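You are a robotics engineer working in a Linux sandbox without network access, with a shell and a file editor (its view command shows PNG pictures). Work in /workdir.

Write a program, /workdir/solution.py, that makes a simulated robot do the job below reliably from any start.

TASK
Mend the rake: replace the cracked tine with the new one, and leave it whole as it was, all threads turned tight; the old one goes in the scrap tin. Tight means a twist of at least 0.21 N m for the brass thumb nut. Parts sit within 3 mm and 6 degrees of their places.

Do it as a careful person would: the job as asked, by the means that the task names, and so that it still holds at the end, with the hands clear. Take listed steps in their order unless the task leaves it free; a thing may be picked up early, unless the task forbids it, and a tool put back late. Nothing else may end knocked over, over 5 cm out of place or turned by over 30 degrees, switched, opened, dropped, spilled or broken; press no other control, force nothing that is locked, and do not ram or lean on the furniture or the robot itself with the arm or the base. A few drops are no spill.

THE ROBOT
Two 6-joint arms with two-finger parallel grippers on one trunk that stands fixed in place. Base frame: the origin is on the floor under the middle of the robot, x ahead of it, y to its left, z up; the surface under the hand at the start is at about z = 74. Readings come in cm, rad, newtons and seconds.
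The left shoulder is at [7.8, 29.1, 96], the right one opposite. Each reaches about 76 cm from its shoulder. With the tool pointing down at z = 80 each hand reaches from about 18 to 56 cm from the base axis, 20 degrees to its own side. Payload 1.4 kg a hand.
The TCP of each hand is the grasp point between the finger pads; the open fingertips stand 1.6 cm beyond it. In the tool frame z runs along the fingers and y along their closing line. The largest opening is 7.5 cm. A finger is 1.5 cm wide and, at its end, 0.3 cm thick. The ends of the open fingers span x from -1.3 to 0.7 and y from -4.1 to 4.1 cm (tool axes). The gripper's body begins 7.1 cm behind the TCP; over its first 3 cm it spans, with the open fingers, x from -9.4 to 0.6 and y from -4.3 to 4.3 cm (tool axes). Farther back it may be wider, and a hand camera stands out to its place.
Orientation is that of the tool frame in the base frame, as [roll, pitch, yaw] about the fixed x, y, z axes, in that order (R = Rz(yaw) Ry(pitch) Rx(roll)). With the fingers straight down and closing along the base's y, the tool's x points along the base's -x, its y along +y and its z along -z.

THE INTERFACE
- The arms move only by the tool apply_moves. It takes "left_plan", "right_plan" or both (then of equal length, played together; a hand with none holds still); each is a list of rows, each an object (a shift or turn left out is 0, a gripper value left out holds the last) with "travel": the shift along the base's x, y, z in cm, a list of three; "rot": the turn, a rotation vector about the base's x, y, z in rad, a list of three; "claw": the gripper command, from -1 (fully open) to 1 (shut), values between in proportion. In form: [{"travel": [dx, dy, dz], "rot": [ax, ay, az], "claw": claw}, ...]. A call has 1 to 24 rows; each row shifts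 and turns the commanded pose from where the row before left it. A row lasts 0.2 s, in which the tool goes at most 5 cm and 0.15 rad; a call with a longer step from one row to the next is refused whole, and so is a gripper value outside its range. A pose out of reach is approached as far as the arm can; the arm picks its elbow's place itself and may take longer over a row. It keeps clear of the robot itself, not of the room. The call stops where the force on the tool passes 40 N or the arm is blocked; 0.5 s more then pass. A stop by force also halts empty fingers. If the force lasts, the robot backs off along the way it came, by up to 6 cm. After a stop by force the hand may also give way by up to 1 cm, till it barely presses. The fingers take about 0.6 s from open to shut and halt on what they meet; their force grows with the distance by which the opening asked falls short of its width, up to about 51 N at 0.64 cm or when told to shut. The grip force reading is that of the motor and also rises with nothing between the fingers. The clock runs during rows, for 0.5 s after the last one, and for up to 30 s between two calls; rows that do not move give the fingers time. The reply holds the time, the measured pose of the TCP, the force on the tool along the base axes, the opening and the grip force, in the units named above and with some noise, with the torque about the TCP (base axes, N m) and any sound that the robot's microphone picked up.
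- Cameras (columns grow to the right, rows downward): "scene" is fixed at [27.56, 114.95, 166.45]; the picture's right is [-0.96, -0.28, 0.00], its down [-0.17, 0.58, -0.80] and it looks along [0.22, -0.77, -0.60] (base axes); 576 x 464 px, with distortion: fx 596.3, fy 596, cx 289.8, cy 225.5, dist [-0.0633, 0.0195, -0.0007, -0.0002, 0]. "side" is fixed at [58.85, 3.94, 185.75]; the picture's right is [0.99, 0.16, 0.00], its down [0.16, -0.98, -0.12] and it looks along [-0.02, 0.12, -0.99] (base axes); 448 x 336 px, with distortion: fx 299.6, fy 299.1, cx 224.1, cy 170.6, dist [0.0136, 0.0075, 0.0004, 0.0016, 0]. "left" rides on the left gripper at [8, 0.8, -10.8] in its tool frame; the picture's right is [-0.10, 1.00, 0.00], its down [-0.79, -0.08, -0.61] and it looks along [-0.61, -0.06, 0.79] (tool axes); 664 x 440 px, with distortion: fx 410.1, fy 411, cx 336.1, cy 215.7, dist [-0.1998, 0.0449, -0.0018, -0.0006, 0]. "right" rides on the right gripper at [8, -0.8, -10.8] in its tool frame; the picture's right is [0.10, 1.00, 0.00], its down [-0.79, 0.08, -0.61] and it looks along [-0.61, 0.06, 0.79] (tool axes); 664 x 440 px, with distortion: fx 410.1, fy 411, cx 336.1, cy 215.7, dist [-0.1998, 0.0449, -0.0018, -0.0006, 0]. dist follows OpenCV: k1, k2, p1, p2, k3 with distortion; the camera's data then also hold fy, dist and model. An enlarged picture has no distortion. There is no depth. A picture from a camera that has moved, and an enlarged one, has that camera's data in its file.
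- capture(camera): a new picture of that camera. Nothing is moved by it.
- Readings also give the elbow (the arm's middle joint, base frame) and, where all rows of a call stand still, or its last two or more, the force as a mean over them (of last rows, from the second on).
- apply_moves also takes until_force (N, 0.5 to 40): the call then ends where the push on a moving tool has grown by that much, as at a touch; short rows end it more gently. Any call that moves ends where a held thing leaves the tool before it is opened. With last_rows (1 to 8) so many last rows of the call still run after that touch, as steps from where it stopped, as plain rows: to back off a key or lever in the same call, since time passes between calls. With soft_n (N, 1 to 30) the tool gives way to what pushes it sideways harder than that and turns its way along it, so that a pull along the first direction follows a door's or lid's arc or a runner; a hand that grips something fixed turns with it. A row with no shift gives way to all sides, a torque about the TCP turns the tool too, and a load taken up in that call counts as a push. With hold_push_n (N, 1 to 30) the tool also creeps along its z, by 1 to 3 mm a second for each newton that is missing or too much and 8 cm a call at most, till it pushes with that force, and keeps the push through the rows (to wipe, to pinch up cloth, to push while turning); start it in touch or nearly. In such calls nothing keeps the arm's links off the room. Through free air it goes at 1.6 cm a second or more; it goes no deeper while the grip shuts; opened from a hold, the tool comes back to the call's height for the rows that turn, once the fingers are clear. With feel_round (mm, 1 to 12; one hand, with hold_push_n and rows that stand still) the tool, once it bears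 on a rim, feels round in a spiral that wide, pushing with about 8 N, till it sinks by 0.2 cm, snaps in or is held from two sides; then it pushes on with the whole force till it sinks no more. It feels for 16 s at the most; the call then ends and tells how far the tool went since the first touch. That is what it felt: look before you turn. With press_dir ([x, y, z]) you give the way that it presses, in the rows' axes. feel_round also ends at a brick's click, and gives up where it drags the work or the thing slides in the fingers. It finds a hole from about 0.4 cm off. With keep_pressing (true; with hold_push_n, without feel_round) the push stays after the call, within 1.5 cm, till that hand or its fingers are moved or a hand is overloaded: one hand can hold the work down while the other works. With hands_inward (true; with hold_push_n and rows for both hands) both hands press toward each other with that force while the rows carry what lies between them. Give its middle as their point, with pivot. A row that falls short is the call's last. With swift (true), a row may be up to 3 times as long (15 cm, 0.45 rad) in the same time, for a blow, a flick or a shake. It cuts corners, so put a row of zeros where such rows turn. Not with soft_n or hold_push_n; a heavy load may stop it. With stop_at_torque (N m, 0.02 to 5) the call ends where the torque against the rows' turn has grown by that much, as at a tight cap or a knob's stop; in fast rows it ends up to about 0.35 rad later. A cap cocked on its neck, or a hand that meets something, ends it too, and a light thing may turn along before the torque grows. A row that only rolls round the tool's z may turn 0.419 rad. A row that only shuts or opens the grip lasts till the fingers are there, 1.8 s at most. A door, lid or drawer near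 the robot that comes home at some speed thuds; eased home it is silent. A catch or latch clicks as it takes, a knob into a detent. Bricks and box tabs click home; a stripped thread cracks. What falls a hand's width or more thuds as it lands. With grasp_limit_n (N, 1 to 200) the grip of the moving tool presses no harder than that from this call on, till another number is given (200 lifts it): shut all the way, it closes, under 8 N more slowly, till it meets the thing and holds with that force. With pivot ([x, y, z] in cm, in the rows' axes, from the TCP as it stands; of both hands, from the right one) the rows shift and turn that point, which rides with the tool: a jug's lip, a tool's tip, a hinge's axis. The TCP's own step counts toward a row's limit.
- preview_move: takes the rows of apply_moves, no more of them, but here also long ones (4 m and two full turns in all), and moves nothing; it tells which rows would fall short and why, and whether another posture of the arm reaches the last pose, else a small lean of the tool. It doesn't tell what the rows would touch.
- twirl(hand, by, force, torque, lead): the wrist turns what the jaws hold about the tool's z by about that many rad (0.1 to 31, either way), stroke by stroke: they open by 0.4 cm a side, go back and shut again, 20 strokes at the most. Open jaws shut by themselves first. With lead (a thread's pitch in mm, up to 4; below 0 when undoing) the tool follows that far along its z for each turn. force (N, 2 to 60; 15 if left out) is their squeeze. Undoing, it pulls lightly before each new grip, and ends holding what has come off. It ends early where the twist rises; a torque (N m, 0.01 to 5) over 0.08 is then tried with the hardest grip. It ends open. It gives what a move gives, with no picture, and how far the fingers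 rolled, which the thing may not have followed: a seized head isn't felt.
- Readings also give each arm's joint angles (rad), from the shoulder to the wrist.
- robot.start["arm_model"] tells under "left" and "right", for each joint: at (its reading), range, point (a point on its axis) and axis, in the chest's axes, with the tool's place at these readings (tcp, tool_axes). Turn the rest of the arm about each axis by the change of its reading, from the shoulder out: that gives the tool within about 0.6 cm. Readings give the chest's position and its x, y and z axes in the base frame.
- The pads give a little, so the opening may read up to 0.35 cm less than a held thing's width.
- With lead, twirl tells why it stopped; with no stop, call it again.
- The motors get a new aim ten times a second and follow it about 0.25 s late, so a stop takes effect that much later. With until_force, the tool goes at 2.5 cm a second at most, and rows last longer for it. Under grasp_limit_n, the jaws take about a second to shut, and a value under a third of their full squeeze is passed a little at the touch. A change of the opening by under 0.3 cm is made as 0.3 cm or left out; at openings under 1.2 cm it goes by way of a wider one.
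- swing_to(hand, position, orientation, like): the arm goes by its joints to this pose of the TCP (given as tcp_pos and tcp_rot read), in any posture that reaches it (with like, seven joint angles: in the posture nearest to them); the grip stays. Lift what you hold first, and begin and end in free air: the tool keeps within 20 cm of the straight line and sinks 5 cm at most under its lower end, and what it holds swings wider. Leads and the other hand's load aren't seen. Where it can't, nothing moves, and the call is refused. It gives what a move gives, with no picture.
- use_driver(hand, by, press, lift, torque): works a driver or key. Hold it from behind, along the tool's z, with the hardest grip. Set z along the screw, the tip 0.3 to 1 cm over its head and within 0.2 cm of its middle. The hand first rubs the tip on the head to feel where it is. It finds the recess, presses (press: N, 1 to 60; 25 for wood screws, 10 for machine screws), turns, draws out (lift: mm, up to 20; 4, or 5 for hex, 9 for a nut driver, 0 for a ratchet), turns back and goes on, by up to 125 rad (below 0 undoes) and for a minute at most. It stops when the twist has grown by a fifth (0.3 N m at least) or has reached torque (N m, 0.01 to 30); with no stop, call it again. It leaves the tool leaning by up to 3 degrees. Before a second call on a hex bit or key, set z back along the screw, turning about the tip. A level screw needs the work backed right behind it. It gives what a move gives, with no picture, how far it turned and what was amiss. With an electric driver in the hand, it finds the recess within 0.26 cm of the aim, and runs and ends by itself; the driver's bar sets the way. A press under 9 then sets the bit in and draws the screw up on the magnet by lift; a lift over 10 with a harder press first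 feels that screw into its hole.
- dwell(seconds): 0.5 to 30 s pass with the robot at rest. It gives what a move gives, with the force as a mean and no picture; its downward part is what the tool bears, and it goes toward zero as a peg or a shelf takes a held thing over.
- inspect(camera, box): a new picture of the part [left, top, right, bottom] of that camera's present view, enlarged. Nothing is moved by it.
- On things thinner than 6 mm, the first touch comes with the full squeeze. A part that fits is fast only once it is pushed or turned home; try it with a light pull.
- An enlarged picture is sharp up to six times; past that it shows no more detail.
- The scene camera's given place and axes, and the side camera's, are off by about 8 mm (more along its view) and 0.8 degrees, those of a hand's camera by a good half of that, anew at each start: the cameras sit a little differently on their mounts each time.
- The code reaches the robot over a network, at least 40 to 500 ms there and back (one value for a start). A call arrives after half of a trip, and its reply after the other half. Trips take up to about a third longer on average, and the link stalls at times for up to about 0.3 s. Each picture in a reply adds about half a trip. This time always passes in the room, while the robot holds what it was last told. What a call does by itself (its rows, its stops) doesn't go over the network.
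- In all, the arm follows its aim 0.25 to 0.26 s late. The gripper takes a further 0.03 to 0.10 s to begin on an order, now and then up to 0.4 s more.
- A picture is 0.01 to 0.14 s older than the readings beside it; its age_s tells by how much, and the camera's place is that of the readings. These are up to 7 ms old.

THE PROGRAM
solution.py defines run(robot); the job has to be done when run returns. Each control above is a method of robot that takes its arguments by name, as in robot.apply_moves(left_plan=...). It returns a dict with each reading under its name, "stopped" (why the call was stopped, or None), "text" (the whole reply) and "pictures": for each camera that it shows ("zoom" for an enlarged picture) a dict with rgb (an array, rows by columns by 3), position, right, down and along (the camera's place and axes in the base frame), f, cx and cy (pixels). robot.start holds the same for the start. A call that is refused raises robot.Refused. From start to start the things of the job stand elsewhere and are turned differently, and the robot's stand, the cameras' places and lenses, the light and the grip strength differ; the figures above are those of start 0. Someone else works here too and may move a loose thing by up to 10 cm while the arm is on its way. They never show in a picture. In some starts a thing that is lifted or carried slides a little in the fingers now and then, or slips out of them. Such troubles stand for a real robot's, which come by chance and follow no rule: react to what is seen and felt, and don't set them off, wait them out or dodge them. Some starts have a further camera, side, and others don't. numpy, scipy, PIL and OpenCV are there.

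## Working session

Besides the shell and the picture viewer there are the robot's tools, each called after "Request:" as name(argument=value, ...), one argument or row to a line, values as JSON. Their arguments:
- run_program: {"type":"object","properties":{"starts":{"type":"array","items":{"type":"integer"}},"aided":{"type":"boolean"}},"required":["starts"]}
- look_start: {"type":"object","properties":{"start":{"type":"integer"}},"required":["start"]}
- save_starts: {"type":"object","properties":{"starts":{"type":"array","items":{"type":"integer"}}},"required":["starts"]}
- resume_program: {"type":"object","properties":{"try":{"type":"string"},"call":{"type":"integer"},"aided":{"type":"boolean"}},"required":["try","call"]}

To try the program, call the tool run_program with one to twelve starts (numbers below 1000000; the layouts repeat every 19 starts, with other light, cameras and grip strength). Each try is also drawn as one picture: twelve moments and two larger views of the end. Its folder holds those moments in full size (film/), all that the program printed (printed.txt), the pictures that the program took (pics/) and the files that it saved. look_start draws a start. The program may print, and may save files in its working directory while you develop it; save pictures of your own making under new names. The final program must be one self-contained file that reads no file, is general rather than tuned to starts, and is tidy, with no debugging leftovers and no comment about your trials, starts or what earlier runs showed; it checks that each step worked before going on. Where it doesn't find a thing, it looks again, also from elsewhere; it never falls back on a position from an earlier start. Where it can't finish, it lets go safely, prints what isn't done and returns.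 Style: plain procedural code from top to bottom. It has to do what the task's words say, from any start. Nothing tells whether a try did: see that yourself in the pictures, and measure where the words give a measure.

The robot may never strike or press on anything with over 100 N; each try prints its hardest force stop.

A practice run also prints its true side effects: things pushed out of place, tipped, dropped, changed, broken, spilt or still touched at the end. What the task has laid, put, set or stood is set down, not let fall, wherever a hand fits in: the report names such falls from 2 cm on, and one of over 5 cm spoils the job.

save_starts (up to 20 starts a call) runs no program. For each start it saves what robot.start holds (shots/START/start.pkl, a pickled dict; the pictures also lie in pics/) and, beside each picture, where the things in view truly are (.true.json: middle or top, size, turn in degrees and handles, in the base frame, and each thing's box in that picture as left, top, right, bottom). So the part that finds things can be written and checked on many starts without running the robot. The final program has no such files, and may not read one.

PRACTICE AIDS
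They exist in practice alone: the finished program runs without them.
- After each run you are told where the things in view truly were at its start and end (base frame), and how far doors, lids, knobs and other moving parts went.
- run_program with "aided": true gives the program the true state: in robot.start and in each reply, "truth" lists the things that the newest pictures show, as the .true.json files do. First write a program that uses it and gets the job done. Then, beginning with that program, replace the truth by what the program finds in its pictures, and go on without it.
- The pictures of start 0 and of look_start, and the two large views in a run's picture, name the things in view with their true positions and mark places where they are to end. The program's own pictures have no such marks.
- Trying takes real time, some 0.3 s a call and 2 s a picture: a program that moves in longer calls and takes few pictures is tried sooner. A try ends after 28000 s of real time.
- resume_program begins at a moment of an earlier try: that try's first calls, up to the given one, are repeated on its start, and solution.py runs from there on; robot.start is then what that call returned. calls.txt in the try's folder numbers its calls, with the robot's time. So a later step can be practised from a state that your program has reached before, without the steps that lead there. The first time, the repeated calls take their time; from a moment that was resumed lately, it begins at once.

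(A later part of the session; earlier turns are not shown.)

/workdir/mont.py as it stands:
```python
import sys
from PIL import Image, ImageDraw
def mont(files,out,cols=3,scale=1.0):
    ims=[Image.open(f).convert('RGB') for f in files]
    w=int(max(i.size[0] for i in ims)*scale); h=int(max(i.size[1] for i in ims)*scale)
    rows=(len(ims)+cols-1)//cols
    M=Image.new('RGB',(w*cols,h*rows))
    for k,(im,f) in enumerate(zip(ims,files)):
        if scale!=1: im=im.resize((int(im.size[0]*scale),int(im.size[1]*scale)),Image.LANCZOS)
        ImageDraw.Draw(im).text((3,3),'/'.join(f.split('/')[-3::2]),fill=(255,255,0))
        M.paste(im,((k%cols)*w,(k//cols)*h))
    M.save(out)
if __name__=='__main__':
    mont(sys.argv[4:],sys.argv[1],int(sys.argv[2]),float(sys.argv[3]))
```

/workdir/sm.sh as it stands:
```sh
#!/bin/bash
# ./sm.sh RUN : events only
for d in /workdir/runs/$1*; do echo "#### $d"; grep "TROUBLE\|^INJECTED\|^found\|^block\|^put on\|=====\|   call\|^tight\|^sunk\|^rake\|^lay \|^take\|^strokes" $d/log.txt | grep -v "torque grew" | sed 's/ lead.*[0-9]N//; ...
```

```bash
cd /workdir && W=190 ./sm.sh 031 | grep -v "^strokes\|=====\|^block\|^rake\|^put on\|take keeper\|found scrap"
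```

```text
#### /workdir/runs/031_start0
found new tine loose 
lay 0.00 ([41.18 -5.05 76.18] yaw 126.01 lean 20.20)
lay 0.00 ([40.65 14.92 76.25] yaw 67.22 lean 20.04)
lay 0.00 ([35.03 15.95 75.76] yaw -90.00 lean 27.70)
take cracked tine right 0.00 ([49.23 2.59 80.81] yaw 0.13 lean 45.00)
INJECTED DROP cracked tine [52.51 -10.85 89.59] 0.00
   call 335 apply_moves the held thing left the tool ()
TROUBLE the cracked tine slipped out of the fingers
found cracked tine loose 
TROUBLE no hand gets hold of the cracked tine
found cracked tine loose 
TROUBLE no hand gets hold of the cracked tine
found cracked tine loose 
take cracked tine right 10.10 ([68.36 -6.91 75.49] yaw -2.63 lean 45.96)
lay 0.52 ([58.85 -20.63 76.37] yaw 80.51 lean 44.41)
take new tine right 0.00 ([40.74 -12.55 79.71] yaw 10.13 lean 44.92)
INJECTED DROP new tine [49.85 2.61 80.71] 0.99
   call 418 apply_moves the held thing left the tool ()
TROUBLE the held thing left the tool
sunk c449 t870 [49.57 2.72 81.84] (0 0) -0.01 [-0.01 -0.16 0.01] 
sunk c524 t969 [49.73 6.08 79.37] (0 0) 0.14 [-0.01 0.11 -0.14] 
#### /workdir/runs/031_start13
found new tine loose 
lay 0.00 ([41.04 3.12 76.20] yaw 134.00 lean 19.74)
lay 0.00 ([40.28 14.99 76.35] yaw 67.22 lean 19.89)
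lay 0.00 ([34.70 16.10 75.53] yaw -90.00 lean 27.81)
take cracked tine right 0.00 ([48.98 2.78 80.81] yaw 0.53 lean 45.00)
INJECTED DROP cracked tine [33.99 -10.96 87.41] 0.00
   call 359 apply_moves the held thing left the tool ()
TROUBLE the cracked tine slipped out of the fingers
found cracked tine loose 
take cracked tine right 7.10 ([53.93 -10.48 75.69] yaw -16.77 lean 14.37)
lay 1.50 ([38.89 -10.16 76.92] yaw 80.70 lean 31.82)
found cracked tine loose 
take new tine right 0.00 ([56.42 -16.05 79.56] yaw -0.65 lean 45.08)
INJECTED DROP new tine [52.44 -6.54 88.72] 0.00
   call 433 apply_moves the held thing left the tool ()
TROUBLE the new tine slipped out of the fingers
found new tine loose 
take new tine right 10.10 ([48.27 -12.85 75.39] yaw 38.59 lean 43.83)
TROUBLE the hand did not get to its place
TROUBLE the hand did not get to its place
INJECTED DROP new tine [47.79 2.74 82.05] 0.89
   call 528 apply_moves the held thing left the tool ()
TROUBLE the held thing left the tool
TROUBLE the hand did not get to its place
TROUBLE the hand did not get to its place
TROUBLE the hand did not get to its place
sunk c629 t1129 [49.08 2.17 83.66] (0 0) 1.83 [0.82 -0.27 -1.83] 
sunk c648 t1154 [49.59 2.53 83.66] (-0.15 0) 1.80 [0.18 -0.67 -1.80] 
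sunk c661 t1171 [49.88 2.02 83.75] (0.15 0) 1.80 [-0.05 -0.01 -1.80] 
sunk c673 t1187 [49.98 2.14 83.75] (0 0.15) 1.76 [-0.16 -0.21 -1.77] 
sunk c688 t1206 [49.61 2.06 82.72] (0 -0.15) 0.72 [0.22 -0.07 -0.72] 
sunk c701 t1222 [50.13 2.54 83.73] (-0.25 0.20) 1.70 [-0.30 -0.60 -1.71] 
sunk c722 t1249 [49.68 1.83 82.64] (0.25 -0.20) 0.65 [0.13 0.10 -0.64] 
sunk c735 t1266 [49.63 2.21 82.68] (-0.25 -0.20) 0.59 [0.23 -0.20 -0.59] 
sunk c754 t1290 [49.93 1.79 82.65] (0.25 0.20) 0.51 [-0.12 0.19 -0.51] 
TROUBLE the new tine does not go into its place
lay 2.53 ([30.05 -27.60 76.62] yaw 80.23 lean 37.14)
#### /workdir/runs/031_start16
found new tine loose 
lay 0.00 ([40.76 -4.78 76.20] yaw 126.71 lean 20.03)
lay 0.00 ([40.30 15.16 76.27] yaw 67.43 lean 19.67)
lay 0.00 ([34.91 16.41 75.61] yaw -90.00 lean 27.68)
take cracked tine right 0.00 ([48.81 2.84 80.81] yaw -0.26 lean 45.00)
INJECTED DROP cracked tine [50.10 1.51 90.78] 0.00
   call 339 apply_moves the held thing left the tool ()
TROUBLE the cracked tine slipped out of the fingers
found cracked tine rake 
take cracked tine right 0.00 ([48.82 2.95 80.81] yaw -10.26 lean 45.00)
lay 4.12 ([59.03 -10.22 77.30] yaw -90.57 lean 26.53)
take new tine right 0.00 ([41.63 -16.18 79.75] yaw -0.74 lean 44.88)
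sunk c434 t889 [48.85 2.91 80.61] (0 0) -0.12 [-0.13 -0.10 0.12] 
sunk c511 t995 [49.56 6.26 79.33] (0 0) 0.01 [-0.08 0.04 -0.01] 
#### /workdir/runs/031_start18
found new tine loose 
lay 0.00 ([40.95 -5.32 76.28] yaw 125.93 lean 19.66)
lay 0.00 ([40.34 14.68 76.34] yaw 66.66 lean 19.84)
lay 0.00 ([34.73 15.82 75.50] yaw -90.00 lean 27.68)
take cracked tine right 0.00 ([48.96 2.36 80.81] yaw 0.33 lean 45.00)
lay 3.52 ([58.43 -22.03 77.22] yaw -99.72 lean 22.06)
take new tine right 0.00 ([46.00 -14.95 79.67] yaw -2.63 lean 44.68)
sunk c418 t888 [49.02 2.44 80.62] (0 0) -0.06 [-0.16 -0.12 0.06] 
sunk c497 t1004 [49.81 5.80 79.27] (0 0) -0.01 [-0.12 0.10 0.01] 
#### /workdir/runs/031_start3
found new tine loose 
lay 0.00 ([40.76 -5.37 76.29] yaw 126.03 lean 20.00)
lay 0.00 ([40.47 14.61 76.24] yaw 66.67 lean 19.99)
lay 0.00 ([34.87 15.73 75.54] yaw -90.00 lean 28.18)
take cracked tine right 0.00 ([48.89 2.17 80.81] yaw -0.65 lean 45.00)
lay 3.52 ([58.08 -22.06 77.11] yaw -100.61 lean 22.45)
take new tine right 0.00 ([41.46 -14.02 79.62] yaw -0.70 lean 44.83)
sunk c405 t835 [49.11 2.20 80.62] (0 0) -0.12 [-0.10 -0.13 0.12] 
sunk c479 t938 [49.54 5.68 79.35] (0 0) -0.00 [0.05 -0.02 0.00] 
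#### /workdir/runs/031_start4
found new tine loose 
lay 0.00 ([41.02 -3.38 76.28] yaw 127.93 lean 20.33)
lay 0.00 ([40.27 14.36 76.32] yaw 66.25 lean 19.85)
lay 0.00 ([34.67 15.48 75.44] yaw -90.00 lean 27.87)
take cracked tine right 0.00 ([48.98 2.12 80.81] yaw 0.64 lean 45.00)
lay 3.60 ([58.69 -21.89 77.19] yaw -83.73 lean 25.37)
take new tine right 0.00 ([37.02 -11.63 79.78] yaw 39.74 lean 45.20)
sunk c410 t928 [49.09 2.15 80.74] (0 0) -0.02 [-0.08 -0.07 0.02] 
sunk c478 t1036 [49.75 5.53 79.21] (0 0) -0.08 [-0.13 0.02 0.08] 
#### /workdir/runs/031_start7
found new tine loose 
lay 0.00 ([40.77 -10.88 76.32] yaw 119.61 lean 19.91)
lay 0.00 ([40.59 15.11 76.37] yaw 67.54 lean 19.76)
lay 0.00 ([30.80 20.63 75.69] yaw -90.00 lean 27.72)
take cracked tine right 0.00 ([48.97 2.69 80.81] yaw -0.88 lean 45.00)
INJECTED DROP cracked tine [47.26 2.54 83.08] 0.62
   call 358 apply_moves the held thing left the tool ()
TROUBLE the held thing left the tool
INJECTED DROP cracked tine [42.20 3.15 85.71] 0.00
   call 363 apply_moves the held thing left the tool ()
TROUBLE the cracked tine slipped out of the fingers
found cracked tine loose 
take cracked tine right 0.00 ([44.91 2.94 79.48] yaw 29.51 lean 34.39)
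INJECTED DROP cracked tine [45.24 3.00 77.89] 0.95
   call 387 apply_moves the held thing left the tool ()
TROUBLE the held thing left the tool
lay 5.00 ([39.33 2.33 78.52] yaw 81.07 lean 0.63)
found cracked tine loose 
take new tine right 0.00 ([57.77 -17.05 79.65] yaw -0.90 lean 45.19)
sunk c467 t894 [49.08 2.75 80.56] (0 0) -0.08 [-0.07 -0.08 0.08] 
sunk c538 t982 [49.52 6.08 79.51] (0 0) 0.03 [-0.03 0.04 -0.03] 
#### /workdir/runs/031_start9
found new tine loose 
lay 0.00 ([41.04 -15.20 76.20] yaw 113.73 lean 20.18)
lay 0.00 ([40.63 4.88 76.09] yaw 54.74 lean 20.11)
lay 0.00 ([34.92 8.12 75.44] yaw -90.00 lean 36.55)
take cracked tine right 0.00 ([49.22 -7.54 80.81] yaw -0.29 lean 45.00)
INJECTED DROP cracked tine [51.81 -10.64 90.48] 0.00
   call 370 apply_moves the held thing left the tool ()
TROUBLE the cracked tine slipped out of the fingers
found cracked tine loose 
take cracked tine right 2.90 ([39.18 -9.54 75.57] yaw 129.15 lean 27.15)
lay 2.10 ([58.40 -30.19 77.57] yaw 86.79 lean 18.50)
take new tine right 0.00 ([40.59 -25.99 79.81] yaw 0.61 lean 45.05)
INJECTED DROP new tine [43.50 -21.16 81.65] 0.00
   call 439 apply_moves the held thing left the tool ()
TROUBLE the new tine slipped out of the fingers
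found new tine loose 
TROUBLE no hand gets hold of the new tine
found new tine loose 
TROUBLE no hand gets hold of the new tine
found new tine loose 
TROUBLE no hand gets hold of the new tine
found new tine loose 
TROUBLE no hand gets hold of the new tine
found new tine loose 
TROUBLE no hand gets hold of the new tine
found new tine loose 
TROUBLE no hand gets hold of the new tine
found new tine loose 
TROUBLE no hand gets hold of the new tine
```

```bash
cd /workdir && for d in runs/02[0-9]* runs/030*; do [ -f $d/log.txt ] && echo "$d: $(grep -c '^take .*tine' $d/log.txt) tine takes; $(grep 'TROUBLE.*slipped\|TROUBLE the held\|not where' $d/log.txt | sed 's/TROUBLE the //; s/ out of the fingers//' | tr '\n' ';')"; done
```

```text
runs/020_start1: 0 tine takes; 
runs/021_start1: 0 tine takes; 
runs/022_start1: 0 tine takes; 
runs/023_start1: 0 tine takes; 
runs/024_start0: 2 tine takes; keeper bar is not where it was;
runs/024_start2: 2 tine takes; 
runs/024_start3: 2 tine takes; 
runs/024_start4: 2 tine takes; 
runs/025_start11: 2 tine takes; 
runs/025_start13: 2 tine takes; right nut slipped;
runs/025_start16: 2 tine takes; scrap tin is not where it was;scrap tin is not where it was;
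runs/025_start2: 0 tine takes; keeper bar slipped;
runs/025_start5: 2 tine takes; left nut is not where it was;
runs/025_start7: 2 tine takes; keeper bar slipped;
runs/025_start8: 2 tine takes; 
runs/025_start9: 2 tine takes; left nut is not where it was;
runs/026_start13: 0 tine takes; 
runs/027_start2: 1 tine takes; 
runs/027_start5: 2 tine takes; 
runs/027_start8: 2 tine takes; keeper bar is not where it was;
runs/027_start9: 2 tine takes; right nut slipped;
runs/028_start1: 2 tine takes; 
runs/028_start10: 3 tine takes; left nut slipped;keeper bar slipped;right nut slipped;cracked tine is not where it was;
runs/028_start11: 2 tine takes; 
runs/028_start12: 2 tine takes; keeper bar slipped;
runs/028_start13: 2 tine takes; 
runs/028_start14: 2 tine takes; 
runs/028_start15: 2 tine takes; 
runs/028_start16: 2 tine takes; left nut is not where it was;
runs/028_start17: 3 tine takes; right nut slipped;cracked tine is not where it was;
runs/028_start2: 3 tine takes; left nut slipped;right nut is not where it was;
runs/028_start6: 2 tine takes; 
runs/028_start7: 2 tine takes; 
runs/030_start10: 2 tine takes; 
runs/030_start11: 2 tine takes; right nut is not where it was;
runs/030_start12: 2 tine takes; 
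runs/030_start17: 2 tine takes; 
runs/030_start2: 2 tine takes; left nut slipped;left nut slipped;
runs/030_start9: 2 tine takes; left nut slipped;
```

```bash
cd /workdir && grep -n "" runs/031_start13/log.txt | sed -n '/INJECTED DROP new tine/,/sunk c648/p' | cut -c1-250 | head -150
```

```text
349:INJECTED DROP new tine [52.44 -6.54 88.72] 0.00
350:   call 433 apply_moves the held thing left the tool ()
351:TROUBLE the new tine slipped out of the fingers
352:KEEP at call 433 cpu 27
353:      [96 locate] share 0.96 n 248 x [0.02 -0.08 0.02] [-0.06 -0.02 -0.00]
354:      [97 recognise] share 0.46 n 42 x [0.62 -0.32 -1.22] [-7.81 6.11 -0.06]
355:      [98 recognise] share 0.67 n 73 x [0.09 -0.30 -0.49] [-3.96 -13.97 9.33]
356:      [99 recognise] share 0.50 n 60 x [0.45 -0.37 -1.08] [-5.04 -0.15 0.22]
357:      [100 recognise] share 0.95 n 113 x [0.20 -0.32 -0.66] [11.69 -12.79 6.67]
358:      [101 recognise] share 0.46 n 57 x [-0.21 -0.33 -0.16] [2.37 -8.62 6.08]
359:      [102 recognise] share 0.98 n 118 x [-0.18 -0.21 0.02] [2.64 3.91 -1.36]
360:      [103 recognise] share 0.38 n 43 x [-0.14 -0.07 0.22] [-2.01 6.05 -0.93]
361:      [104 recognise] share 0.73 n 93 x [0.28 -0.49 -1.07] [-1.10 3.35 -2.18]
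362:      [105 recognise] share 0.43 n 44 x [0.55 0.02 -0.52] [-0.05 -4.72 6.52]
363:found new tine loose {true [49.3, -12.4, 74.7] yaw -57.0 tilt 96 err [-0.03 0.02 0.03] tilt 95 age 0}
364:take new tine right 10.10 ([48.27 -12.85 75.39] yaw 38.59 lean 43.83)
365:      [106 locate] share 0.79 n 117 x [-0.01 -0.04 -0.04] [-0.04 0.01 -0.04]
366:      [107 look_again] share 0.84 n 105 x [-0.19 -0.22 -0.03] [-0.62 0.27 1.23]
367:     home c445 t882 [46.15 -14.97 78.23] lead [0.02 -0.04 0.10] F (-0.30 0.40 -1.10) Tz 0.01 w 2.37 0N [-0.00 -0.03 0.07] [-0.60 0.02 1.13]
368:     home c447 t885 [48.19 -13.17 75.68] lead [-0.14 0.11 -0.51] F (-2.30 -1.20 4.90) Tz 0.04 w 2.37 0N [-0.08 0.08 -0.29] [0.00 0.00 0.00]
369:     home c448 t887 [48.20 -13.15 75.62] lead [-0.30 0.15 -0.94] F (-4.20 -3.70 8.60) Tz -0.04 w 2.37 0N [-0.08 0.06 -0.24] [0.00 0.00 0.00]
370:     home c450 t889 [48.19 -13.14 75.75] lead [-0.10 0.09 -0.12] F (-0.40 -1.80 1.80) Tz 0.01 w 2.37 0N [-0.08 0.05 -0.08] [-0.00 0.00 0.00]
371:reached c450 t889 [48.19 -13.14 75.75] lead [-0.10 0.09 -0.12] F (-0.40 -1.80 1.80) Tz 0.01 w 2.37 0N new tine [-0.08 0.05 -0.36] {true [49.3, -12.4, 74.7] yaw -57.0 tilt 96 err [-0.22 -0.20 0.01] tilt 94 age 6}
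372:  lift c452 t892 [48.09 -13.14 76.34] lead [-0.00 0.09 0.29] F (0.80 0.20 -0.70) Tz -0.02 w 0.93 57N [0.00 0.00 2.30] [-0.00 -0.00 -0.00] {true [49.3, -12.4, 74.7] yaw -57.0 tilt 96 err [-0.28 -0.25 0.58] tilt 94 age 8}
373:  lift c453 t893 [47.90 -13.20 77.21] lead [0.27 0.15 0.42] F (0.10 1.30 -1.50) Tz -0.02 w 0.93 56N [0.10 0.00 1.72] [0.01 -0.07 -0.04] {true [49.3, -12.4, 74.7] yaw -57.0 tilt 96 err [-0.48 -0.31 1.44] tilt 93 age 9}
374:  lift c454 t895 [48.30 -13.09 78.28] lead [0.11 0.10 0.33] F (0.70 -0.70 -1.50) Tz -0.03 w 0.93 58N [0.29 0.06 0.85] [0.19 -0.58 0.03] {true [49.3, -12.4, 74.7] yaw -57.0 tilt 96 err [-0.07 -0.19 2.53] tilt 94 age 10}
375:put on new tine right ([49.83 1.64 81.31] yaw -79.47 lean 50.92)
376:      [108 locate] share 0.82 n 149 x [-0.21 0.23 0.04] [0.12 -0.11 0.19]
377:      [109 look_at_load] share 0.94 n 56 x [-0.03 0.06 -0.05] [-0.43 -0.99 0.02]
378:hover c459 t908 [45.60 1.32 83.83] lead [-0.06 0.02 -0.18] F (0.20 -0.60 0.10) Tz -0.02 w 0.93 57N True {true [45.2, 2.0, 82.0] yaw -123.0 tilt 3 err [0.06 -0.02 0.25] tilt 2 age 0}
379:     home c460 t910 [45.36 1.41 83.38] lead [0.05 0.07 -0.02] F (-1.30 -0.70 0.70) Tz 0.00 w 0.93 57N [0.02 0.10 0.07] [1.02 1.18 0.49]
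380:     home c461 t911 [45.42 1.46 83.31] lead [-0.00 0.10 0.05] F (-1.70 -0.70 0.10) Tz -0.02 w 0.93 57N [-0.05 0.05 0.14] [-0.00 0.00 0.00]
381:     home c462 t912 [45.40 1.50 83.34] lead [-0.02 0.10 0.13] F (0.00 -1.30 0.00) Tz 0.01 w 0.93 57N [-0.02 0.01 0.11] [-0.00 0.00 0.00]
382:      [110 locate] share 0.96 n 137 x [0.14 -0.16 -0.04] [-0.11 -0.01 -0.30]
383:      [111 look_at_load] share 0.95 n 57 x [-0.01 -0.12 0.10] [-0.56 0.20 0.01]
384:hover c465 t914 [48.00 2.19 83.67] lead [1.64 -0.22 -0.06] F (-9.30 -0.60 2.20) Tz -0.11 w 0.93 56N True {true [47.4, 2.9, 81.9] yaw -121.0 tilt 4 err [0.08 -0.16 0.36] tilt 4 age 0}
385:     home c466 t916 [48.08 2.21 83.66] lead [1.87 -0.67 -0.33] F (-1.80 0.20 1.40) Tz -0.11 w 0.93 56N [2.00 -0.66 -0.36] [-0.09 -3.76 -1.77]
386:     home c467 t918 [48.15 2.10 83.59] lead [1.95 -0.91 -0.76] F (-2.30 -0.60 2.20) Tz -0.06 w 0.93 57N [1.91 -0.54 -0.28] [-1.26 -1.57 -1.20]
387:     home c468 t919 [48.34 2.05 83.49] lead [1.78 -0.88 -1.10] F (-2.70 0.10 3.30) Tz -0.06 w 0.93 58N [1.69 -0.47 -0.17] [-1.11 -1.46 -1.00]
388:     home c470 t922 [48.48 1.94 83.68] lead [1.24 -0.35 -0.24] F (-5.70 0.50 1.10) Tz -0.11 w 0.93 57N [1.63 -0.30 -0.13] [-0.98 -1.46 -0.83]
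389:     home c471 t924 [48.46 1.91 83.38] lead [1.71 -0.54 -0.28] F (-2.00 0.10 0.70) Tz -0.03 w 0.93 57N [1.64 -0.29 0.16] [-0.28 -1.99 -0.84]
390:     home c472 t925 [48.50 1.85 83.31] lead [1.68 -0.73 -0.06] F (-0.40 0.80 1.20) Tz -0.03 w 0.93 56N [1.59 -0.22 0.24] [-0.47 -1.93 -0.81]
391:     home c473 t926 [48.53 1.69 83.26] lead [1.65 -0.59 0.20] F (-1.80 0.60 0.70) Tz -0.06 w 0.93 57N [1.55 -0.01 0.30] [-0.35 -1.89 -0.24]
392:     home c474 t928 [48.78 1.59 83.72] lead [1.58 -0.41 0.24] F (-4.80 0.40 0.40) Tz -0.05 w 0.93 57N [1.41 0.17 -0.16] [0.00 -0.00 -0.00]
393:     home c475 t929 [48.84 1.64 83.73] lead [1.68 -0.31 0.12] F (-6.10 -0.60 1.20) Tz -0.05 w 0.93 57N [1.49 0.14 -0.18] [0.00 -0.00 0.00]
394:     home c476 t930 [48.90 1.81 83.72] lead [1.73 -0.27 -0.25] F (-6.10 -1.20 2.20) Tz -0.01 w 0.93 57N [1.62 -0.05 -0.20] [0.00 -0.00 0.00]
395:TROUBLE the hand did not get to its place
396:KEEP at call 476 cpu 31
397:  lift c477 t932 [48.97 1.75 84.17] lead [0.43 -0.21 0.27] F (-3.90 -0.20 0.10) Tz -0.01 w 0.93 57N [0.00 0.00 2.30] [-0.00 -0.00 0.00] {true [47.4, 2.9, 81.9] yaw -121.0 tilt 4 err [1.04 -0.62 0.85] tilt 6 age 12}
398:  lift c478 t933 [49.07 1.67 85.05] lead [0.28 -0.07 0.40] F (-0.30 0.00 -0.50) Tz 0.01 w 0.93 57N [-0.07 0.06 1.84] [0.12 0.48 0.97] {true [47.4, 2.9, 81.9] yaw -121.0 tilt 4 err [1.15 -0.70 1.72] tilt 6 age 13}
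399:  lift c479 t935 [49.16 1.77 86.24] lead [0.05 -0.05 0.21] F (-1.10 -0.20 -0.60) Tz 0.01 w 0.93 57N [-0.17 0.14 0.97] [-0.02 0.68 0.96] {true [47.4, 2.9, 81.9] yaw -121.0 tilt 4 err [1.23 -0.60 2.92] tilt 6 age 14}
400:put on new tine right ([49.90 1.66 81.24] yaw -79.45 lean 52.02)
401:      [112 locate] share 0.85 n 156 x [-0.21 0.16 0.01] [0.06 0.06 0.27]
402:      [113 look_at_load] share 0.97 n 56 x [-0.02 0.03 -0.12] [0.72 0.07 0.06]
403:hover c482 t938 [45.73 1.43 84.03] lead [-0.04 -0.04 -0.52] F (5.80 0.50 -1.80) Tz 0.07 w 0.93 57N True {true [45.3, 2.1, 82.1] yaw -123.0 tilt 1 err [0.03 -0.06 0.37] tilt 1 age 0}
404:     home c483 t940 [45.52 1.42 83.53] lead [-0.11 0.03 -0.48] F (0.00 -0.50 1.20) Tz 0.02 w 0.93 57N [-0.14 0.08 -0.07] [-0.00 0.00 0.00]
405:     home c484 t941 [45.31 1.55 83.21] lead [-0.00 0.06 -0.14] F (-1.60 0.10 -0.30) Tz 0.01 w 0.93 57N [0.09 0.08 0.27] [-1.12 0.29 0.36]
406:     home c485 t943 [45.35 1.76 83.38] lead [0.03 0.02 -0.10] F (-1.90 -1.20 -0.80) Tz 0.01 w 0.93 57N [0.05 -0.12 0.10] [0.00 0.00 0.00]
407:     home c486 t944 [45.39 1.72 83.44] lead [0.03 -0.04 -0.15] F (-1.40 -1.10 0.00) Tz 0.03 w 0.93 57N [0.03 -0.08 0.05] [0.00 0.00 0.00]
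408:     home c487 t945 [45.44 1.66 83.44] lead [-0.00 -0.05 -0.15] F (-1.20 0.10 0.10) Tz 0.03 w 0.93 57N [-0.02 -0.02 0.04] [0.00 -0.00 0.00]
409:      [114 locate] share 0.94 n 123 x [0.14 -0.13 0.00] [-0.05 -0.05 -0.23]
410:      [115 look_at_load] share 0.98 n 60 x [-0.02 0.05 0.10] [-0.76 0.30 0.03]
411:hover c490 t947 [48.33 2.09 83.60] lead [1.36 -0.16 -0.24] F (-8.50 -2.50 2.30) Tz -0.11 w 0.93 57N True {true [47.8, 2.9, 81.8] yaw -122.0 tilt 4 err [-0.00 -0.21 0.33] tilt 4 age 0}
412:     home c491 t949 [48.38 2.16 83.61] lead [1.69 -0.66 -0.46] F (-1.20 -1.00 1.80) Tz -0.08 w 0.93 57N [1.71 -0.72 -0.29] [1.29 -3.30 -1.13]
413:     home c492 t950 [48.44 2.01 83.37] lead [1.74 -0.79 -0.66] F (-2.90 0.40 2.10) Tz -0.06 w 0.93 58N [1.65 -0.49 -0.03] [-1.56 -1.45 -0.99]
414:     home c493 t952 [48.46 1.95 83.25] lead [1.74 -0.77 -0.51] F (-1.50 0.30 2.00) Tz -0.06 w 0.93 57N [1.62 -0.39 0.10] [-0.61 -1.62 -0.31]
415:     home c494 t953 [48.48 1.84 83.23] lead [1.73 -0.78 -0.47] F (-4.10 0.00 1.60) Tz -0.07 w 0.93 57N [1.62 -0.28 0.12] [-0.27 -1.53 -0.21]
416:     home c495 t954 [48.48 1.84 83.23] lead [1.73 -0.70 -0.45] F (-4.60 0.30 1.60) Tz -0.05 w 0.93 58N [1.62 -0.28 0.12] [-0.24 -1.70 -0.26]
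417:     home c496 t956 [48.54 1.72 83.25] lead [1.67 -0.67 -0.10] F (-4.80 0.70 1.30) Tz -0.03 w 0.93 57N [1.57 -0.12 0.10] [-0.23 -1.70 -0.15]
418:     home c497 t957 [48.54 1.72 83.26] lead [1.68 -0.61 -0.10] F (-5.30 -0.20 0.60) Tz -0.05 w 0.93 57N [1.57 -0.12 0.09] [0.09 -1.87 -0.02]
419:     home c498 t958 [48.69 1.48 83.38] lead [1.71 -0.46 -0.19] F (-6.40 -1.00 1.40) Tz -0.06 w 0.93 57N [1.59 0.17 -0.03] [0.00 -0.00 -0.00]
420:     home c499 t959 [48.77 1.56 83.40] lead [1.79 -0.41 -0.19] F (-6.10 -0.80 2.50) Tz -0.08 w 0.93 57N [1.72 0.15 -0.07] [0.00 -0.00 0.00]
421:     home c500 t961 [48.74 1.68 83.44] lead [2.01 -0.31 -0.21] F (-7.90 -0.90 2.00) Tz -0.05 w 0.93 57N [1.93 0.03 -0.14] [0.00 -0.00 0.00]
422:TROUBLE the hand did not get to its place
423:KEEP at call 500 cpu 32
424:  lift c501 t963 [48.90 1.62 84.13] lead [0.34 -0.24 0.07] F (2.40 1.10 -1.90) Tz 0.06 w 0.93 57N [0.00 0.00 2.30] [-0.00 -0.00 0.00] {true [47.8, 2.9, 81.8] yaw -122.0 tilt 4 err [0.52 -0.67 0.89] tilt 7 age 11}
425:  lift c502 t964 [48.87 1.55 85.08] lead [0.24 -0.12 0.12] F (-1.30 0.10 -1.80) Tz 0.01 w 0.93 57N [-0.16 0.06 1.61] [-0.26 0.97 1.26] {true [47.8, 2.9, 81.8] yaw -122.0 tilt 4 err [0.48 -0.74 1.84] tilt 7 age 12}
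426:  lift c503 t966 [48.84 1.62 85.70] lead [0.17 -0.08 0.32] F (-0.80 0.60 -0.90) Tz 0.00 w 0.93 57N [-0.13 0.13 0.66] [0.05 0.62 1.04] {true [47.8, 2.9, 81.8] yaw -122.0 tilt 4 err [0.43 -0.69 2.46] tilt 8 age 13}
427:put on new tine right ([49.93 1.58 81.27] yaw -79.49 lean 51.98)
428:      [116 locate] share 0.84 n 154 x [-0.16 0.13 0.02] [0.06 0.06 0.22]
429:      [117 look_at_load] share 0.98 n 58 x [0.03 0.03 -0.03] [0.63 -0.05 0.05]
430:hover c506 t969 [45.63 1.29 84.20] lead [0.03 0.07 -0.53] F (-3.70 0.00 1.10) Tz -0.01 w 0.93 57N True {true [45.2, 2.0, 82.4] yaw -124.0 tilt 1 err [0.06 -0.01 0.30] tilt 1 age 0}
431:     home c507 t971 [45.41 1.46 83.41] lead [0.05 0.09 -0.35] F (-1.60 -1.00 0.80) Tz 0.01 w 0.93 57N [0.01 0.11 0.01] [-1.02 0.37 0.66]
432:     home c508 t972 [45.31 1.65 83.27] lead [0.16 0.08 -0.21] F (-0.10 -0.70 0.10) Tz 0.03 w 0.93 57N [0.12 -0.08 0.15] [0.00 -0.00 -0.00]
433:     home c509 t974 [45.61 1.66 83.46] lead [-0.05 0.01 -0.28] F (-1.00 -0.50 1.00) Tz 0.01 w 0.93 57N [-0.23 -0.11 -0.04] [0.00 -0.00 -0.00]
434:     home c510 t975 [45.32 1.52 83.16] lead [0.06 -0.04 0.02] F (0.70 0.50 -0.20) Tz 0.00 w 0.93 57N [0.11 0.06 0.26] [0.00 0.00 -0.00]
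435:     home c511 t976 [45.30 1.49 83.18] lead [0.17 0.04 0.21] F (-1.90 0.10 -0.20) Tz -0.04 w 0.93 57N [0.15 0.09 0.24] [0.00 -0.00 -0.00]
436:     home c512 t977 [45.62 1.54 83.62] lead [0.07 0.06 0.21] F (-1.30 0.10 -0.70) Tz -0.02 w 0.93 57N [-0.18 0.03 -0.20] [0.00 -0.00 -0.00]
437:     home c513 t979 [45.55 1.61 83.53] lead [-0.00 0.02 0.14] F (1.50 0.70 -0.30) Tz 0.03 w 0.93 57N [-0.11 -0.03 -0.11] [0.00 -0.00 -0.00]
438:     home c514 t980 [45.43 1.62 83.40] lead [0.03 -0.02 0.27] F (1.80 -0.30 -0.60) Tz -0.02 w 0.93 57N [0.01 -0.04 0.02] [0.00 -0.00 -0.00]
439:      [118 locate] share 0.94 n 117 x [0.11 -0.15 0.00] [-0.06 -0.01 -0.22]
440:      [119 look_at_load] share 0.94 n 57 x [0.00 -0.09 0.04] [-1.28 -0.01 0.05]
441:hover c517 t982 [48.54 1.88 83.78] lead [1.20 0.06 -0.03] F (-11.90 -2.30 2.20) Tz -0.12 w 0.93 57N True {true [48.0, 2.6, 82.0] yaw -122.0 tilt 4 err [0.05 -0.18 0.31] tilt 3 age 0}
442:     home c518 t984 [48.52 1.92 83.48] lead [1.58 -0.22 -0.09] F (-2.80 0.00 1.90) Tz -0.08 w 0.93 57N [1.61 -0.33 -0.15] [1.86 -2.76 -1.37]
443:     home c519 t985 [48.55 1.92 83.46] lead [1.64 -0.45 -0.18] F (-1.40 0.00 1.50) Tz -0.02 w 0.93 57N [1.55 -0.37 -0.14] [-0.41 -2.28 -0.74]
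444:     home c520 t986 [48.56 1.72 83.26] lead [1.63 -0.58 -0.31] F (-11.60 -0.50 2.90) Tz -0.08 w 0.93 57N [1.51 -0.14 0.07] [-0.76 -1.98 -0.23]
445:     home c521 t988 [48.58 1.73 83.28] lead [1.61 -0.58 -0.31] F (-1.80 0.80 1.10) Tz -0.06 w 0.93 57N [1.48 -0.15 0.05] [-0.47 -1.77 -0.17]
446:     home c522 t989 [48.57 1.61 83.17] lead [1.62 -0.57 -0.17] F (-3.90 -0.20 0.80) Tz -0.06 w 0.93 57N [1.49 0.04 0.18] [-0.43 -1.69 -0.19]
447:     home c523 t990 [48.58 1.63 83.17] lead [1.62 -0.51 -0.03] F (-2.50 0.20 0.30) Tz -0.05 w 0.93 57N [1.47 0.02 0.17] [0.41 -1.73 -0.03]
448:     home c524 t992 [48.60 1.63 83.22] lead [1.61 -0.51 0.32] F (-1.10 0.30 -0.40) Tz 0.00 w 0.93 57N [1.47 0.02 0.13] [0.29 -1.69 0.01]
449:     home c525 t993 [48.80 1.40 83.51] lead [1.56 -0.27 0.15] F (-5.30 -0.10 0.90) Tz -0.03 w 0.93 56N [1.37 0.29 -0.16] [0.00 -0.00 0.00]
450:     home c526 t994 [48.87 1.47 83.55] lead [1.63 -0.10 -0.01] F (-7.10 -0.20 1.80) Tz -0.05 w 0.93 57N [1.47 0.25 -0.22] [0.00 -0.00 0.00]
451:INJECTED DROP new tine [47.79 2.74 82.05] 0.89
452:   call 528 apply_moves the held thing left the tool ()
453:TROUBLE the held thing left the tool
454:KEEP at call 528 cpu 33
455:  lift c529 t998 [48.25 1.62 84.12] lead [0.09 -0.02 0.64] F (-3.20 -0.30 -0.10) Tz -0.03 w 0.89 57N [0.00 0.00 2.30] [-0.00 -0.00 0.00] {true [48.0, 2.6, 82.0] yaw -122.0 tilt 4 err [-0.38 -0.41 0.71] tilt 9 age 12}
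456:  lift c530 t1000 [48.39 1.62 85.28] lead [0.01 -0.02 0.48] F (0.30 0.30 -1.20) Tz 0.00 w 0.89 57N [0.09 -0.02 1.94] [0.21 -0.57 0.02] {true [48.0, 2.6, 82.0] yaw -122.0 tilt 4 err [-0.22 -0.42 1.86] tilt 9 age 13}
457:  lift c531 t1001 [48.54 1.67 86.18] lead [-0.18 -0.08 0.51] F (2.40 0.00 -1.40) Tz 0.00 w 0.89 56N [-0.06 -0.02 0.78] [0.29 0.02 -0.01] {true [48.0, 2.6, 82.0] yaw -122.0 tilt 4 err [-0.07 -0.36 2.76] tilt 9 age 14}
458:put on new tine right ([49.90 1.62 81.25] yaw -79.53 lean 52.63)
459:      [120 locate] share 0.83 n 141 x [-0.14 0.18 -0.01] [0.03 0.02 0.27]
460:      [121 look_at_load] share 0.79 n 37 x [0.02 -0.31 -0.20] [3.26 -1.54 0.03]
461:hover c534 t1005 [46.18 1.24 84.08] lead [-0.57 0.08 -0.21] F (-1.20 -0.20 2.20) Tz -0.01 w 0.89 57N True {true [45.9, 1.8, 81.4] yaw -130.0 tilt 3 err [-0.09 -0.27 1.02] tilt 4 age 0}
462:     home c535 t1007 [45.37 1.81 83.37] lead [-0.28 0.13 0.15] F (1.20 -0.60 -0.50) Tz 0.04 w 0.89 58N [0.11 0.21 0.22] [-3.24 2.27 0.42]
463:     home c536 t1008 [45.32 1.92 83.43] lead [-0.14 0.19 0.26] F (-0.80 -0.80 -0.30) Tz 0.06 w 0.89 57N [0.17 0.10 0.16] [0.00 -0.00 0.00]
464:     home c537 t1010 [45.40 2.05 83.59] lead [-0.08 0.14 0.23] F (-1.90 -0.70 -0.90) Tz 0.01 w 0.89 57N [0.09 -0.05 -0.00] [0.00 -0.00 0.00]
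465:     home c538 t1011 [45.53 2.10 83.71] lead [-0.14 0.06 0.11] F (-1.10 0.00 0.50) Tz 0.07 w 0.89 57N [-0.06 -0.09 -0.12] [0.00 -0.00 -0.00]
466:     home c539 t1012 [45.54 2.09 83.71] lead [-0.20 0.00 0.11] F (1.20 -0.90 -0.80) Tz 0.02 w 0.89 57N [-0.08 -0.08 -0.12] [0.00 -0.00 -0.00]
467:     home c540 t1013 [45.47 1.93 83.61] lead [-0.19 -0.01 0.21] F (1.70 0.90 -1.30) Tz -0.02 w 0.89 57N [0.02 0.08 -0.02] [0.00 -0.00 0.00]
468:     home c541 t1015 [45.46 1.95 83.61] lead [-0.17 0.04 0.21] F (1.10 0.30 -1.00) Tz 0.00 w 0.89 57N [0.03 0.07 -0.02] [0.00 -0.00 0.00]
469:      [122 locate] share 0.96 n 127 x [0.11 -0.14 -0.02] [-0.07 0.01 -0.23]
470:      [123 look_at_load] share 0.79 n 42 x [0.05 -0.10 -0.03] [-0.79 -0.25 0.11]
471:hover c544 t1016 [48.37 2.39 84.08] lead [1.20 -0.04 -0.17] F (-9.20 -2.90 3.40) Tz -0.14 w 0.89 57N True {true [47.8, 2.7, 81.4] yaw -128.0 tilt 4 err [0.07 -0.25 0.98] tilt 4 age 0}
472:     home c545 t1018 [48.39 2.46 84.11] lead [1.65 -0.36 -0.58] F (-2.50 0.20 2.30) Tz -0.13 w 0.89 57N [1.70 -0.45 -0.53] [1.33 -3.29 -1.29]
473:     home c546 t1020 [48.43 2.49 84.01] lead [1.72 -0.65 -1.13] F (-3.10 -1.20 4.00) Tz -0.10 w 0.89 57N [1.61 -0.52 -0.43] [-1.14 -1.85 -1.23]
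474:     home c548 t1023 [48.57 2.42 84.10] lead [1.13 -0.36 -0.03] F (-2.00 -0.30 1.80) Tz -0.06 w 0.89 58N [1.53 -0.30 -0.02] [-1.80 -1.72 -1.00]
475:     home c549 t1024 [48.62 2.39 84.08] lead [1.56 -0.58 -0.01] F (-1.00 1.50 1.20) Tz -0.09 w 0.89 57N [1.42 -0.29 -0.01] [-0.00 -2.02 -1.18]
476:     home c550 t1026 [48.71 2.19 84.07] lead [1.49 -0.61 0.01] F (-0.50 0.60 0.70) Tz -0.04 w 0.89 57N [1.30 -0.09 0.01] [-0.16 -1.43 -0.83]
477:     home c551 t1027 [48.71 2.18 84.07] lead [1.52 -0.55 0.02] F (-0.10 0.10 0.50) Tz -0.02 w 0.89 57N [1.30 -0.08 0.01] [-0.15 -1.16 -0.40]
478:     home c552 t1028 [48.72 2.18 84.07] lead [1.51 -0.55 0.03] F (-1.30 0.30 0.50) Tz 0.01 w 0.89 57N [1.29 -0.07 0.01] [-0.14 -1.16 -0.29]
479:     home c553 t1030 [48.76 2.15 84.08] lead [1.59 -0.53 0.02] F (-5.60 -0.40 1.20) Tz -0.04 w 0.89 57N [1.33 -0.00 -0.01] [-0.00 -0.00 -0.00]
480:     home c554 t1031 [48.81 2.18 84.12] lead [1.62 -0.53 0.01] F (-5.60 -0.70 1.10) Tz -0.07 w 0.89 57N [1.42 0.01 -0.04] [0.00 -0.00 -0.00]
481:     home c555 t1032 [48.84 2.21 84.15] lead [1.71 -0.54 -0.01] F (-5.80 -0.90 1.80) Tz -0.06 w 0.89 57N [1.53 0.01 -0.09] [0.00 -0.00 -0.00]
482:TROUBLE the hand did not get to its place
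483:KEEP at call 555 cpu 34
484:  lift c556 t1034 [48.91 2.06 84.56] lead [0.43 -0.35 0.55] F (0.00 0.20 -0.60) Tz 0.02 w 0.89 57N [0.00 0.00 2.30] [0.00 0.00 0.00] {true [47.8, 2.7, 81.4] yaw -128.0 tilt 4 err [0.60 -0.57 1.46] tilt 4 age 12}
485:  lift c557 t1035 [49.44 1.96 85.94] lead [-0.15 -0.10 0.18] F (-2.20 -0.30 -0.40) Tz -0.02 w 0.89 58N [-0.07 0.15 1.89] [0.11 0.61 1.20] {true [47.8, 2.7, 81.4] yaw -128.0 tilt 4 err [1.16 -0.67 2.83] tilt 3 age 13}
486:  lift c558 t1037 [48.94 1.92 86.24] lead [-0.13 0.14 0.56] F (0.90 1.10 -1.10) Tz 0.01 w 0.89 57N [-0.60 0.26 0.52] [-0.27 1.47 1.12] {true [47.8, 2.7, 81.4] yaw -128.0 tilt 4 err [0.62 -0.72 3.14] tilt 5 age 14}
487:put on new tine right ([49.89 2.12 81.51] yaw -79.60 lean 50.55)
488:      [124 locate] share 0.82 n 145 x [-0.15 0.16 0.00] [0.03 0.00 0.25]
489:      [125 look_at_load] share 0.81 n 40 x [0.01 0.05 -0.01] [0.80 0.10 0.03]
490:hover c561 t1040 [45.95 1.69 84.44] lead [-0.34 0.16 -0.30] F (-5.30 -1.10 3.30) Tz -0.01 w 0.89 57N True {true [45.6, 2.1, 81.7] yaw -130.0 tilt 2 err [-0.01 -0.25 1.01] tilt 1 age 0}
491:     home c562 t1042 [45.23 1.93 83.63] lead [-0.13 0.14 -0.15] F (0.40 1.00 -0.20) Tz 0.03 w 0.89 57N [0.13 0.07 -0.00] [-0.00 0.00 0.00]
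492:     home c563 t1044 [45.32 1.97 83.66] lead [-0.12 0.16 -0.18] F (-1.70 -1.30 0.30) Tz 0.06 w 0.89 57N [0.03 0.03 -0.03] [-0.00 0.00 0.00]
493:      [126 locate] share 0.97 n 133 x [0.13 -0.16 -0.00] [-0.06 0.01 -0.26]
494:      [127 look_at_load] share 0.89 n 46 x [0.06 0.05 0.13] [0.11 -0.20 -0.08]
495:hover c566 t1045 [48.07 2.66 83.28] lead [1.40 -0.19 0.29] F (-11.40 -1.80 2.30) Tz -0.13 w 0.89 57N True {true [47.4, 3.1, 80.6] yaw -128.0 tilt 6 err [0.24 -0.27 1.10] tilt 3 age 0}
496:     home c567 t1047 [48.15 2.53 83.29] lead [1.77 -0.54 0.46] F (-2.10 1.20 0.30) Tz 0.01 w 0.89 57N [1.95 -0.57 0.18] [-0.23 -3.28 -1.05]
497:     home c568 t1049 [48.37 2.08 83.40] lead [1.67 -0.51 0.78] F (-0.10 1.00 -1.10) Tz 0.09 w 0.85 57N [1.71 -0.03 0.09] [-0.91 -2.73 -0.65]
498:     home c569 t1050 [48.38 2.05 83.39] lead [1.71 -0.49 0.81] F (-1.80 2.20 -0.50) Tz 0.08 w 0.85 56N [1.70 0.01 0.09] [0.04 -2.52 0.28]
```

```bash
cd /workdir && ls runs/031_start9/*.pkl runs/031_start13/*.pkl runs/031_start0/*.pkl && cat t_plan.py && ls runs/031_start9 | tail -40 | head -30
```

```text
runs/031_start0/state0.pkl
runs/031_start0/state151.pkl
runs/031_start0/state274.pkl
runs/031_start0/state29.pkl
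runs/031_start0/state312.pkl
runs/031_start0/state335.pkl
runs/031_start0/state342.pkl
runs/031_start0/state346.pkl
runs/031_start0/state388.pkl
runs/031_start0/state418.pkl
runs/031_start0/state462.pkl
runs/031_start0/state529.pkl
runs/031_start13/state0.pkl
runs/031_start13/state152.pkl
runs/031_start13/state23.pkl
runs/031_start13/state291.pkl
runs/031_start13/state330.pkl
runs/031_start13/state359.pkl
runs/031_start13/state416.pkl
runs/031_start13/state433.pkl
runs/031_start13/state476.pkl
runs/031_start13/state500.pkl
runs/031_start13/state528.pkl
runs/031_start13/state555.pkl
runs/031_start13/state576.pkl
runs/031_start13/state603.pkl
runs/031_start13/state754.pkl
runs/031_start9/state0.pkl
runs/031_start9/state158.pkl
runs/031_start9/state25.pkl
runs/031_start9/state300.pkl
runs/031_start9/state339.pkl
runs/031_start9/state370.pkl
runs/031_start9/state425.pkl
runs/031_start9/state439.pkl
runs/031_start9/state446.pkl
runs/031_start9/state450.pkl
runs/031_start9/state454.pkl
runs/031_start9/state458.pkl
runs/031_start9/state462.pkl
runs/031_start9/state466.pkl
runs/031_start9/state470.pkl
import pickle, numpy as np, lib, json, glob, sys
from lib import *
np.set_printoptions(precision=2, suppress=True, linewidth=200)
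class Go(Exception): pass
def fake_travel(hand, goal): raise Go(hand, goal)
lib.travel = fake_travel
lib.play = lambda *a, **k: None
class R: pass
def setup(n):
    r=R(); r.start=pickle.load(open('shots/%d/start.pkl'%n,'rb')); begin(r); S['troubles']=0
    tr={}
    for f in glob.glob('shots/%d/**/*.true.json'%n, recursive=True):
        d=json.load(open(f)); d=d if isinstance(d,list) else d.get('things',d)
        for t in d: tr[(t['name'],tuple(t.get('centre',t.get('top',()))))]=t
    tr=list(tr.values())
    get=lambda name:[t for t in tr if t['name']==name]
    cy={9:-5,12:-5,11:10}.get(n%19,5)
    S['rake']=frame((49.5,cy,74))
    S["bar"] = add_thing("keeper bar", dict(BAR, hands=HANDS, aside=(-14, 10, 0)), BAR_SEAT)
    S["nuts"] = [add_thing(hands[0] + " nut", dict(NUT, hands=hands, aside=(-9, seat[1, 3], 0)), seat) for hands, seat in zip((HANDS[::-1], HANDS), NUT_SEATS)]
    tine = dict(TINE, hands=HANDS[::-1], aside=(-17, -12, 0))
    S["tines"] = [add_thing("tine", tine, seat) for seat in TINE_SEATS]
    S["cracked tine"] = S["tines"][1]; S["cracked tine"].update(CRACKED_TINE, name="cracked tine")
    new=add_thing("new tine", tine, TINE_SEATS[1], "lost"); S['tines'].append(new)
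    c=[t for t in get('tine') if t['centre'][2]<79.3][0]['centre']
    note_pose(new, frame((c[0],c[1],74.8)))
    b=get('tine block')[0]['centre']
    note_pose(add_thing('tine block',BLOCK), frame((c[0],c[1],74))@spin(np.degrees(np.arctan2(b[1]-c[1],b[0]-c[0]))))
    S['tin']=add_thing('scrap tin',TIN); t=get('scrap tin')[0]
    note_pose(S['tin'], frame((*t['centre'][:2],74))@spin(t['yaw']))
    return new
def ang(T): return '[%.0f %.0f %.0f] yaw %.0f lean %.0f'%(*T[:3,3], np.degrees(np.arctan2(-T[0, 1], T[1, 1])), np.degrees(np.arccos(-T[2, 2])))
def tryit(tag,f):
    try: f(); print('   ',tag,'NONE')
    except Go as g:
        hand,T=g.args; j,m=solve(hand,T[None]); print('   ',tag,hand,ang(T),'elbow %.2f margin %.2f'%(j[0,2],m[0])); return hand,T
    except Trouble as t: print('   ',tag,'TROUBLE',t)
if __name__=='__main__':
  for n in map(int,sys.argv[1:]):
    new=setup(n); print(n, middle(S['tin']), middle(new))
    for nut in S['nuts']:
        plans = [(hand, lean, sweep(hand, nut, nut_way(lean))) for hand in HANDS for lean in (20, 25, 30)]
        hand, lean, yaws = max(plans, key=lambda plan: len(plan[2]) - plan[1] / 4); print('    ',hand,lean,yaws[0],yaws[-1])
        note_pose(nut, frame(carry(S['rake'],nut['aside'])))
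    tryit('bar',lambda:take(S['bar'])); note_pose(S['bar'],frame(carry(S['rake'],S['bar']['aside']))@spin(90))
    cr=S['cracked tine']
    h,T=tryit('cracked',lambda:take(cr)); cr.update(place=h,grip=inv(T@frame((0,0,4)))@cr['T'])
    tryit('look tin',lambda:look_at(middle(S['tin']),[h]))
    tryit('tin',lambda:put_down(h,raised(S['tin']['T'],0.4)))
    cr['place']='lost'
    tryit('look tin far',lambda:look_at(middle(S['tin']),nearer_first(middle(S['tin'])),True))
    tryit('new',lambda:take(new))
n156_recognise.jpg
n157_locate.jpg
n158_recognise.jpg
n159_recognise.jpg
n160_recognise.jpg
n161_recognise.jpg
n162_recognise.jpg
n163_recognise.jpg
n164_recognise.jpg
n165_recognise.jpg
n166_recognise.jpg
n167_locate.jpg
n168_recognise.jpg
n169_recognise.jpg
n170_recognise.jpg
n171_recognise.jpg
n172_recognise.jpg
n173_recognise.jpg
n174_recognise.jpg
n175_recognise.jpg
n176_recognise.jpg
n177_recognise.jpg
pics
printed.txt
solution.py
state0.pkl
state158.pkl
state25.pkl
state300.pkl
state339.pkl
```

```bash
cd /workdir && ls runs/031_start9/n1[0-2]*locate* | tail -4; python3 mont.py v/a.jpg 2 1 runs/031_start9/n157_locate.jpg runs/031_start9/n167_locate.jpg
```

```text
runs/031_start9/n105_locate.jpg
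runs/031_start9/n107_locate.jpg
runs/031_start9/n117_locate.jpg
runs/031_start9/n127_locate.jpg
```

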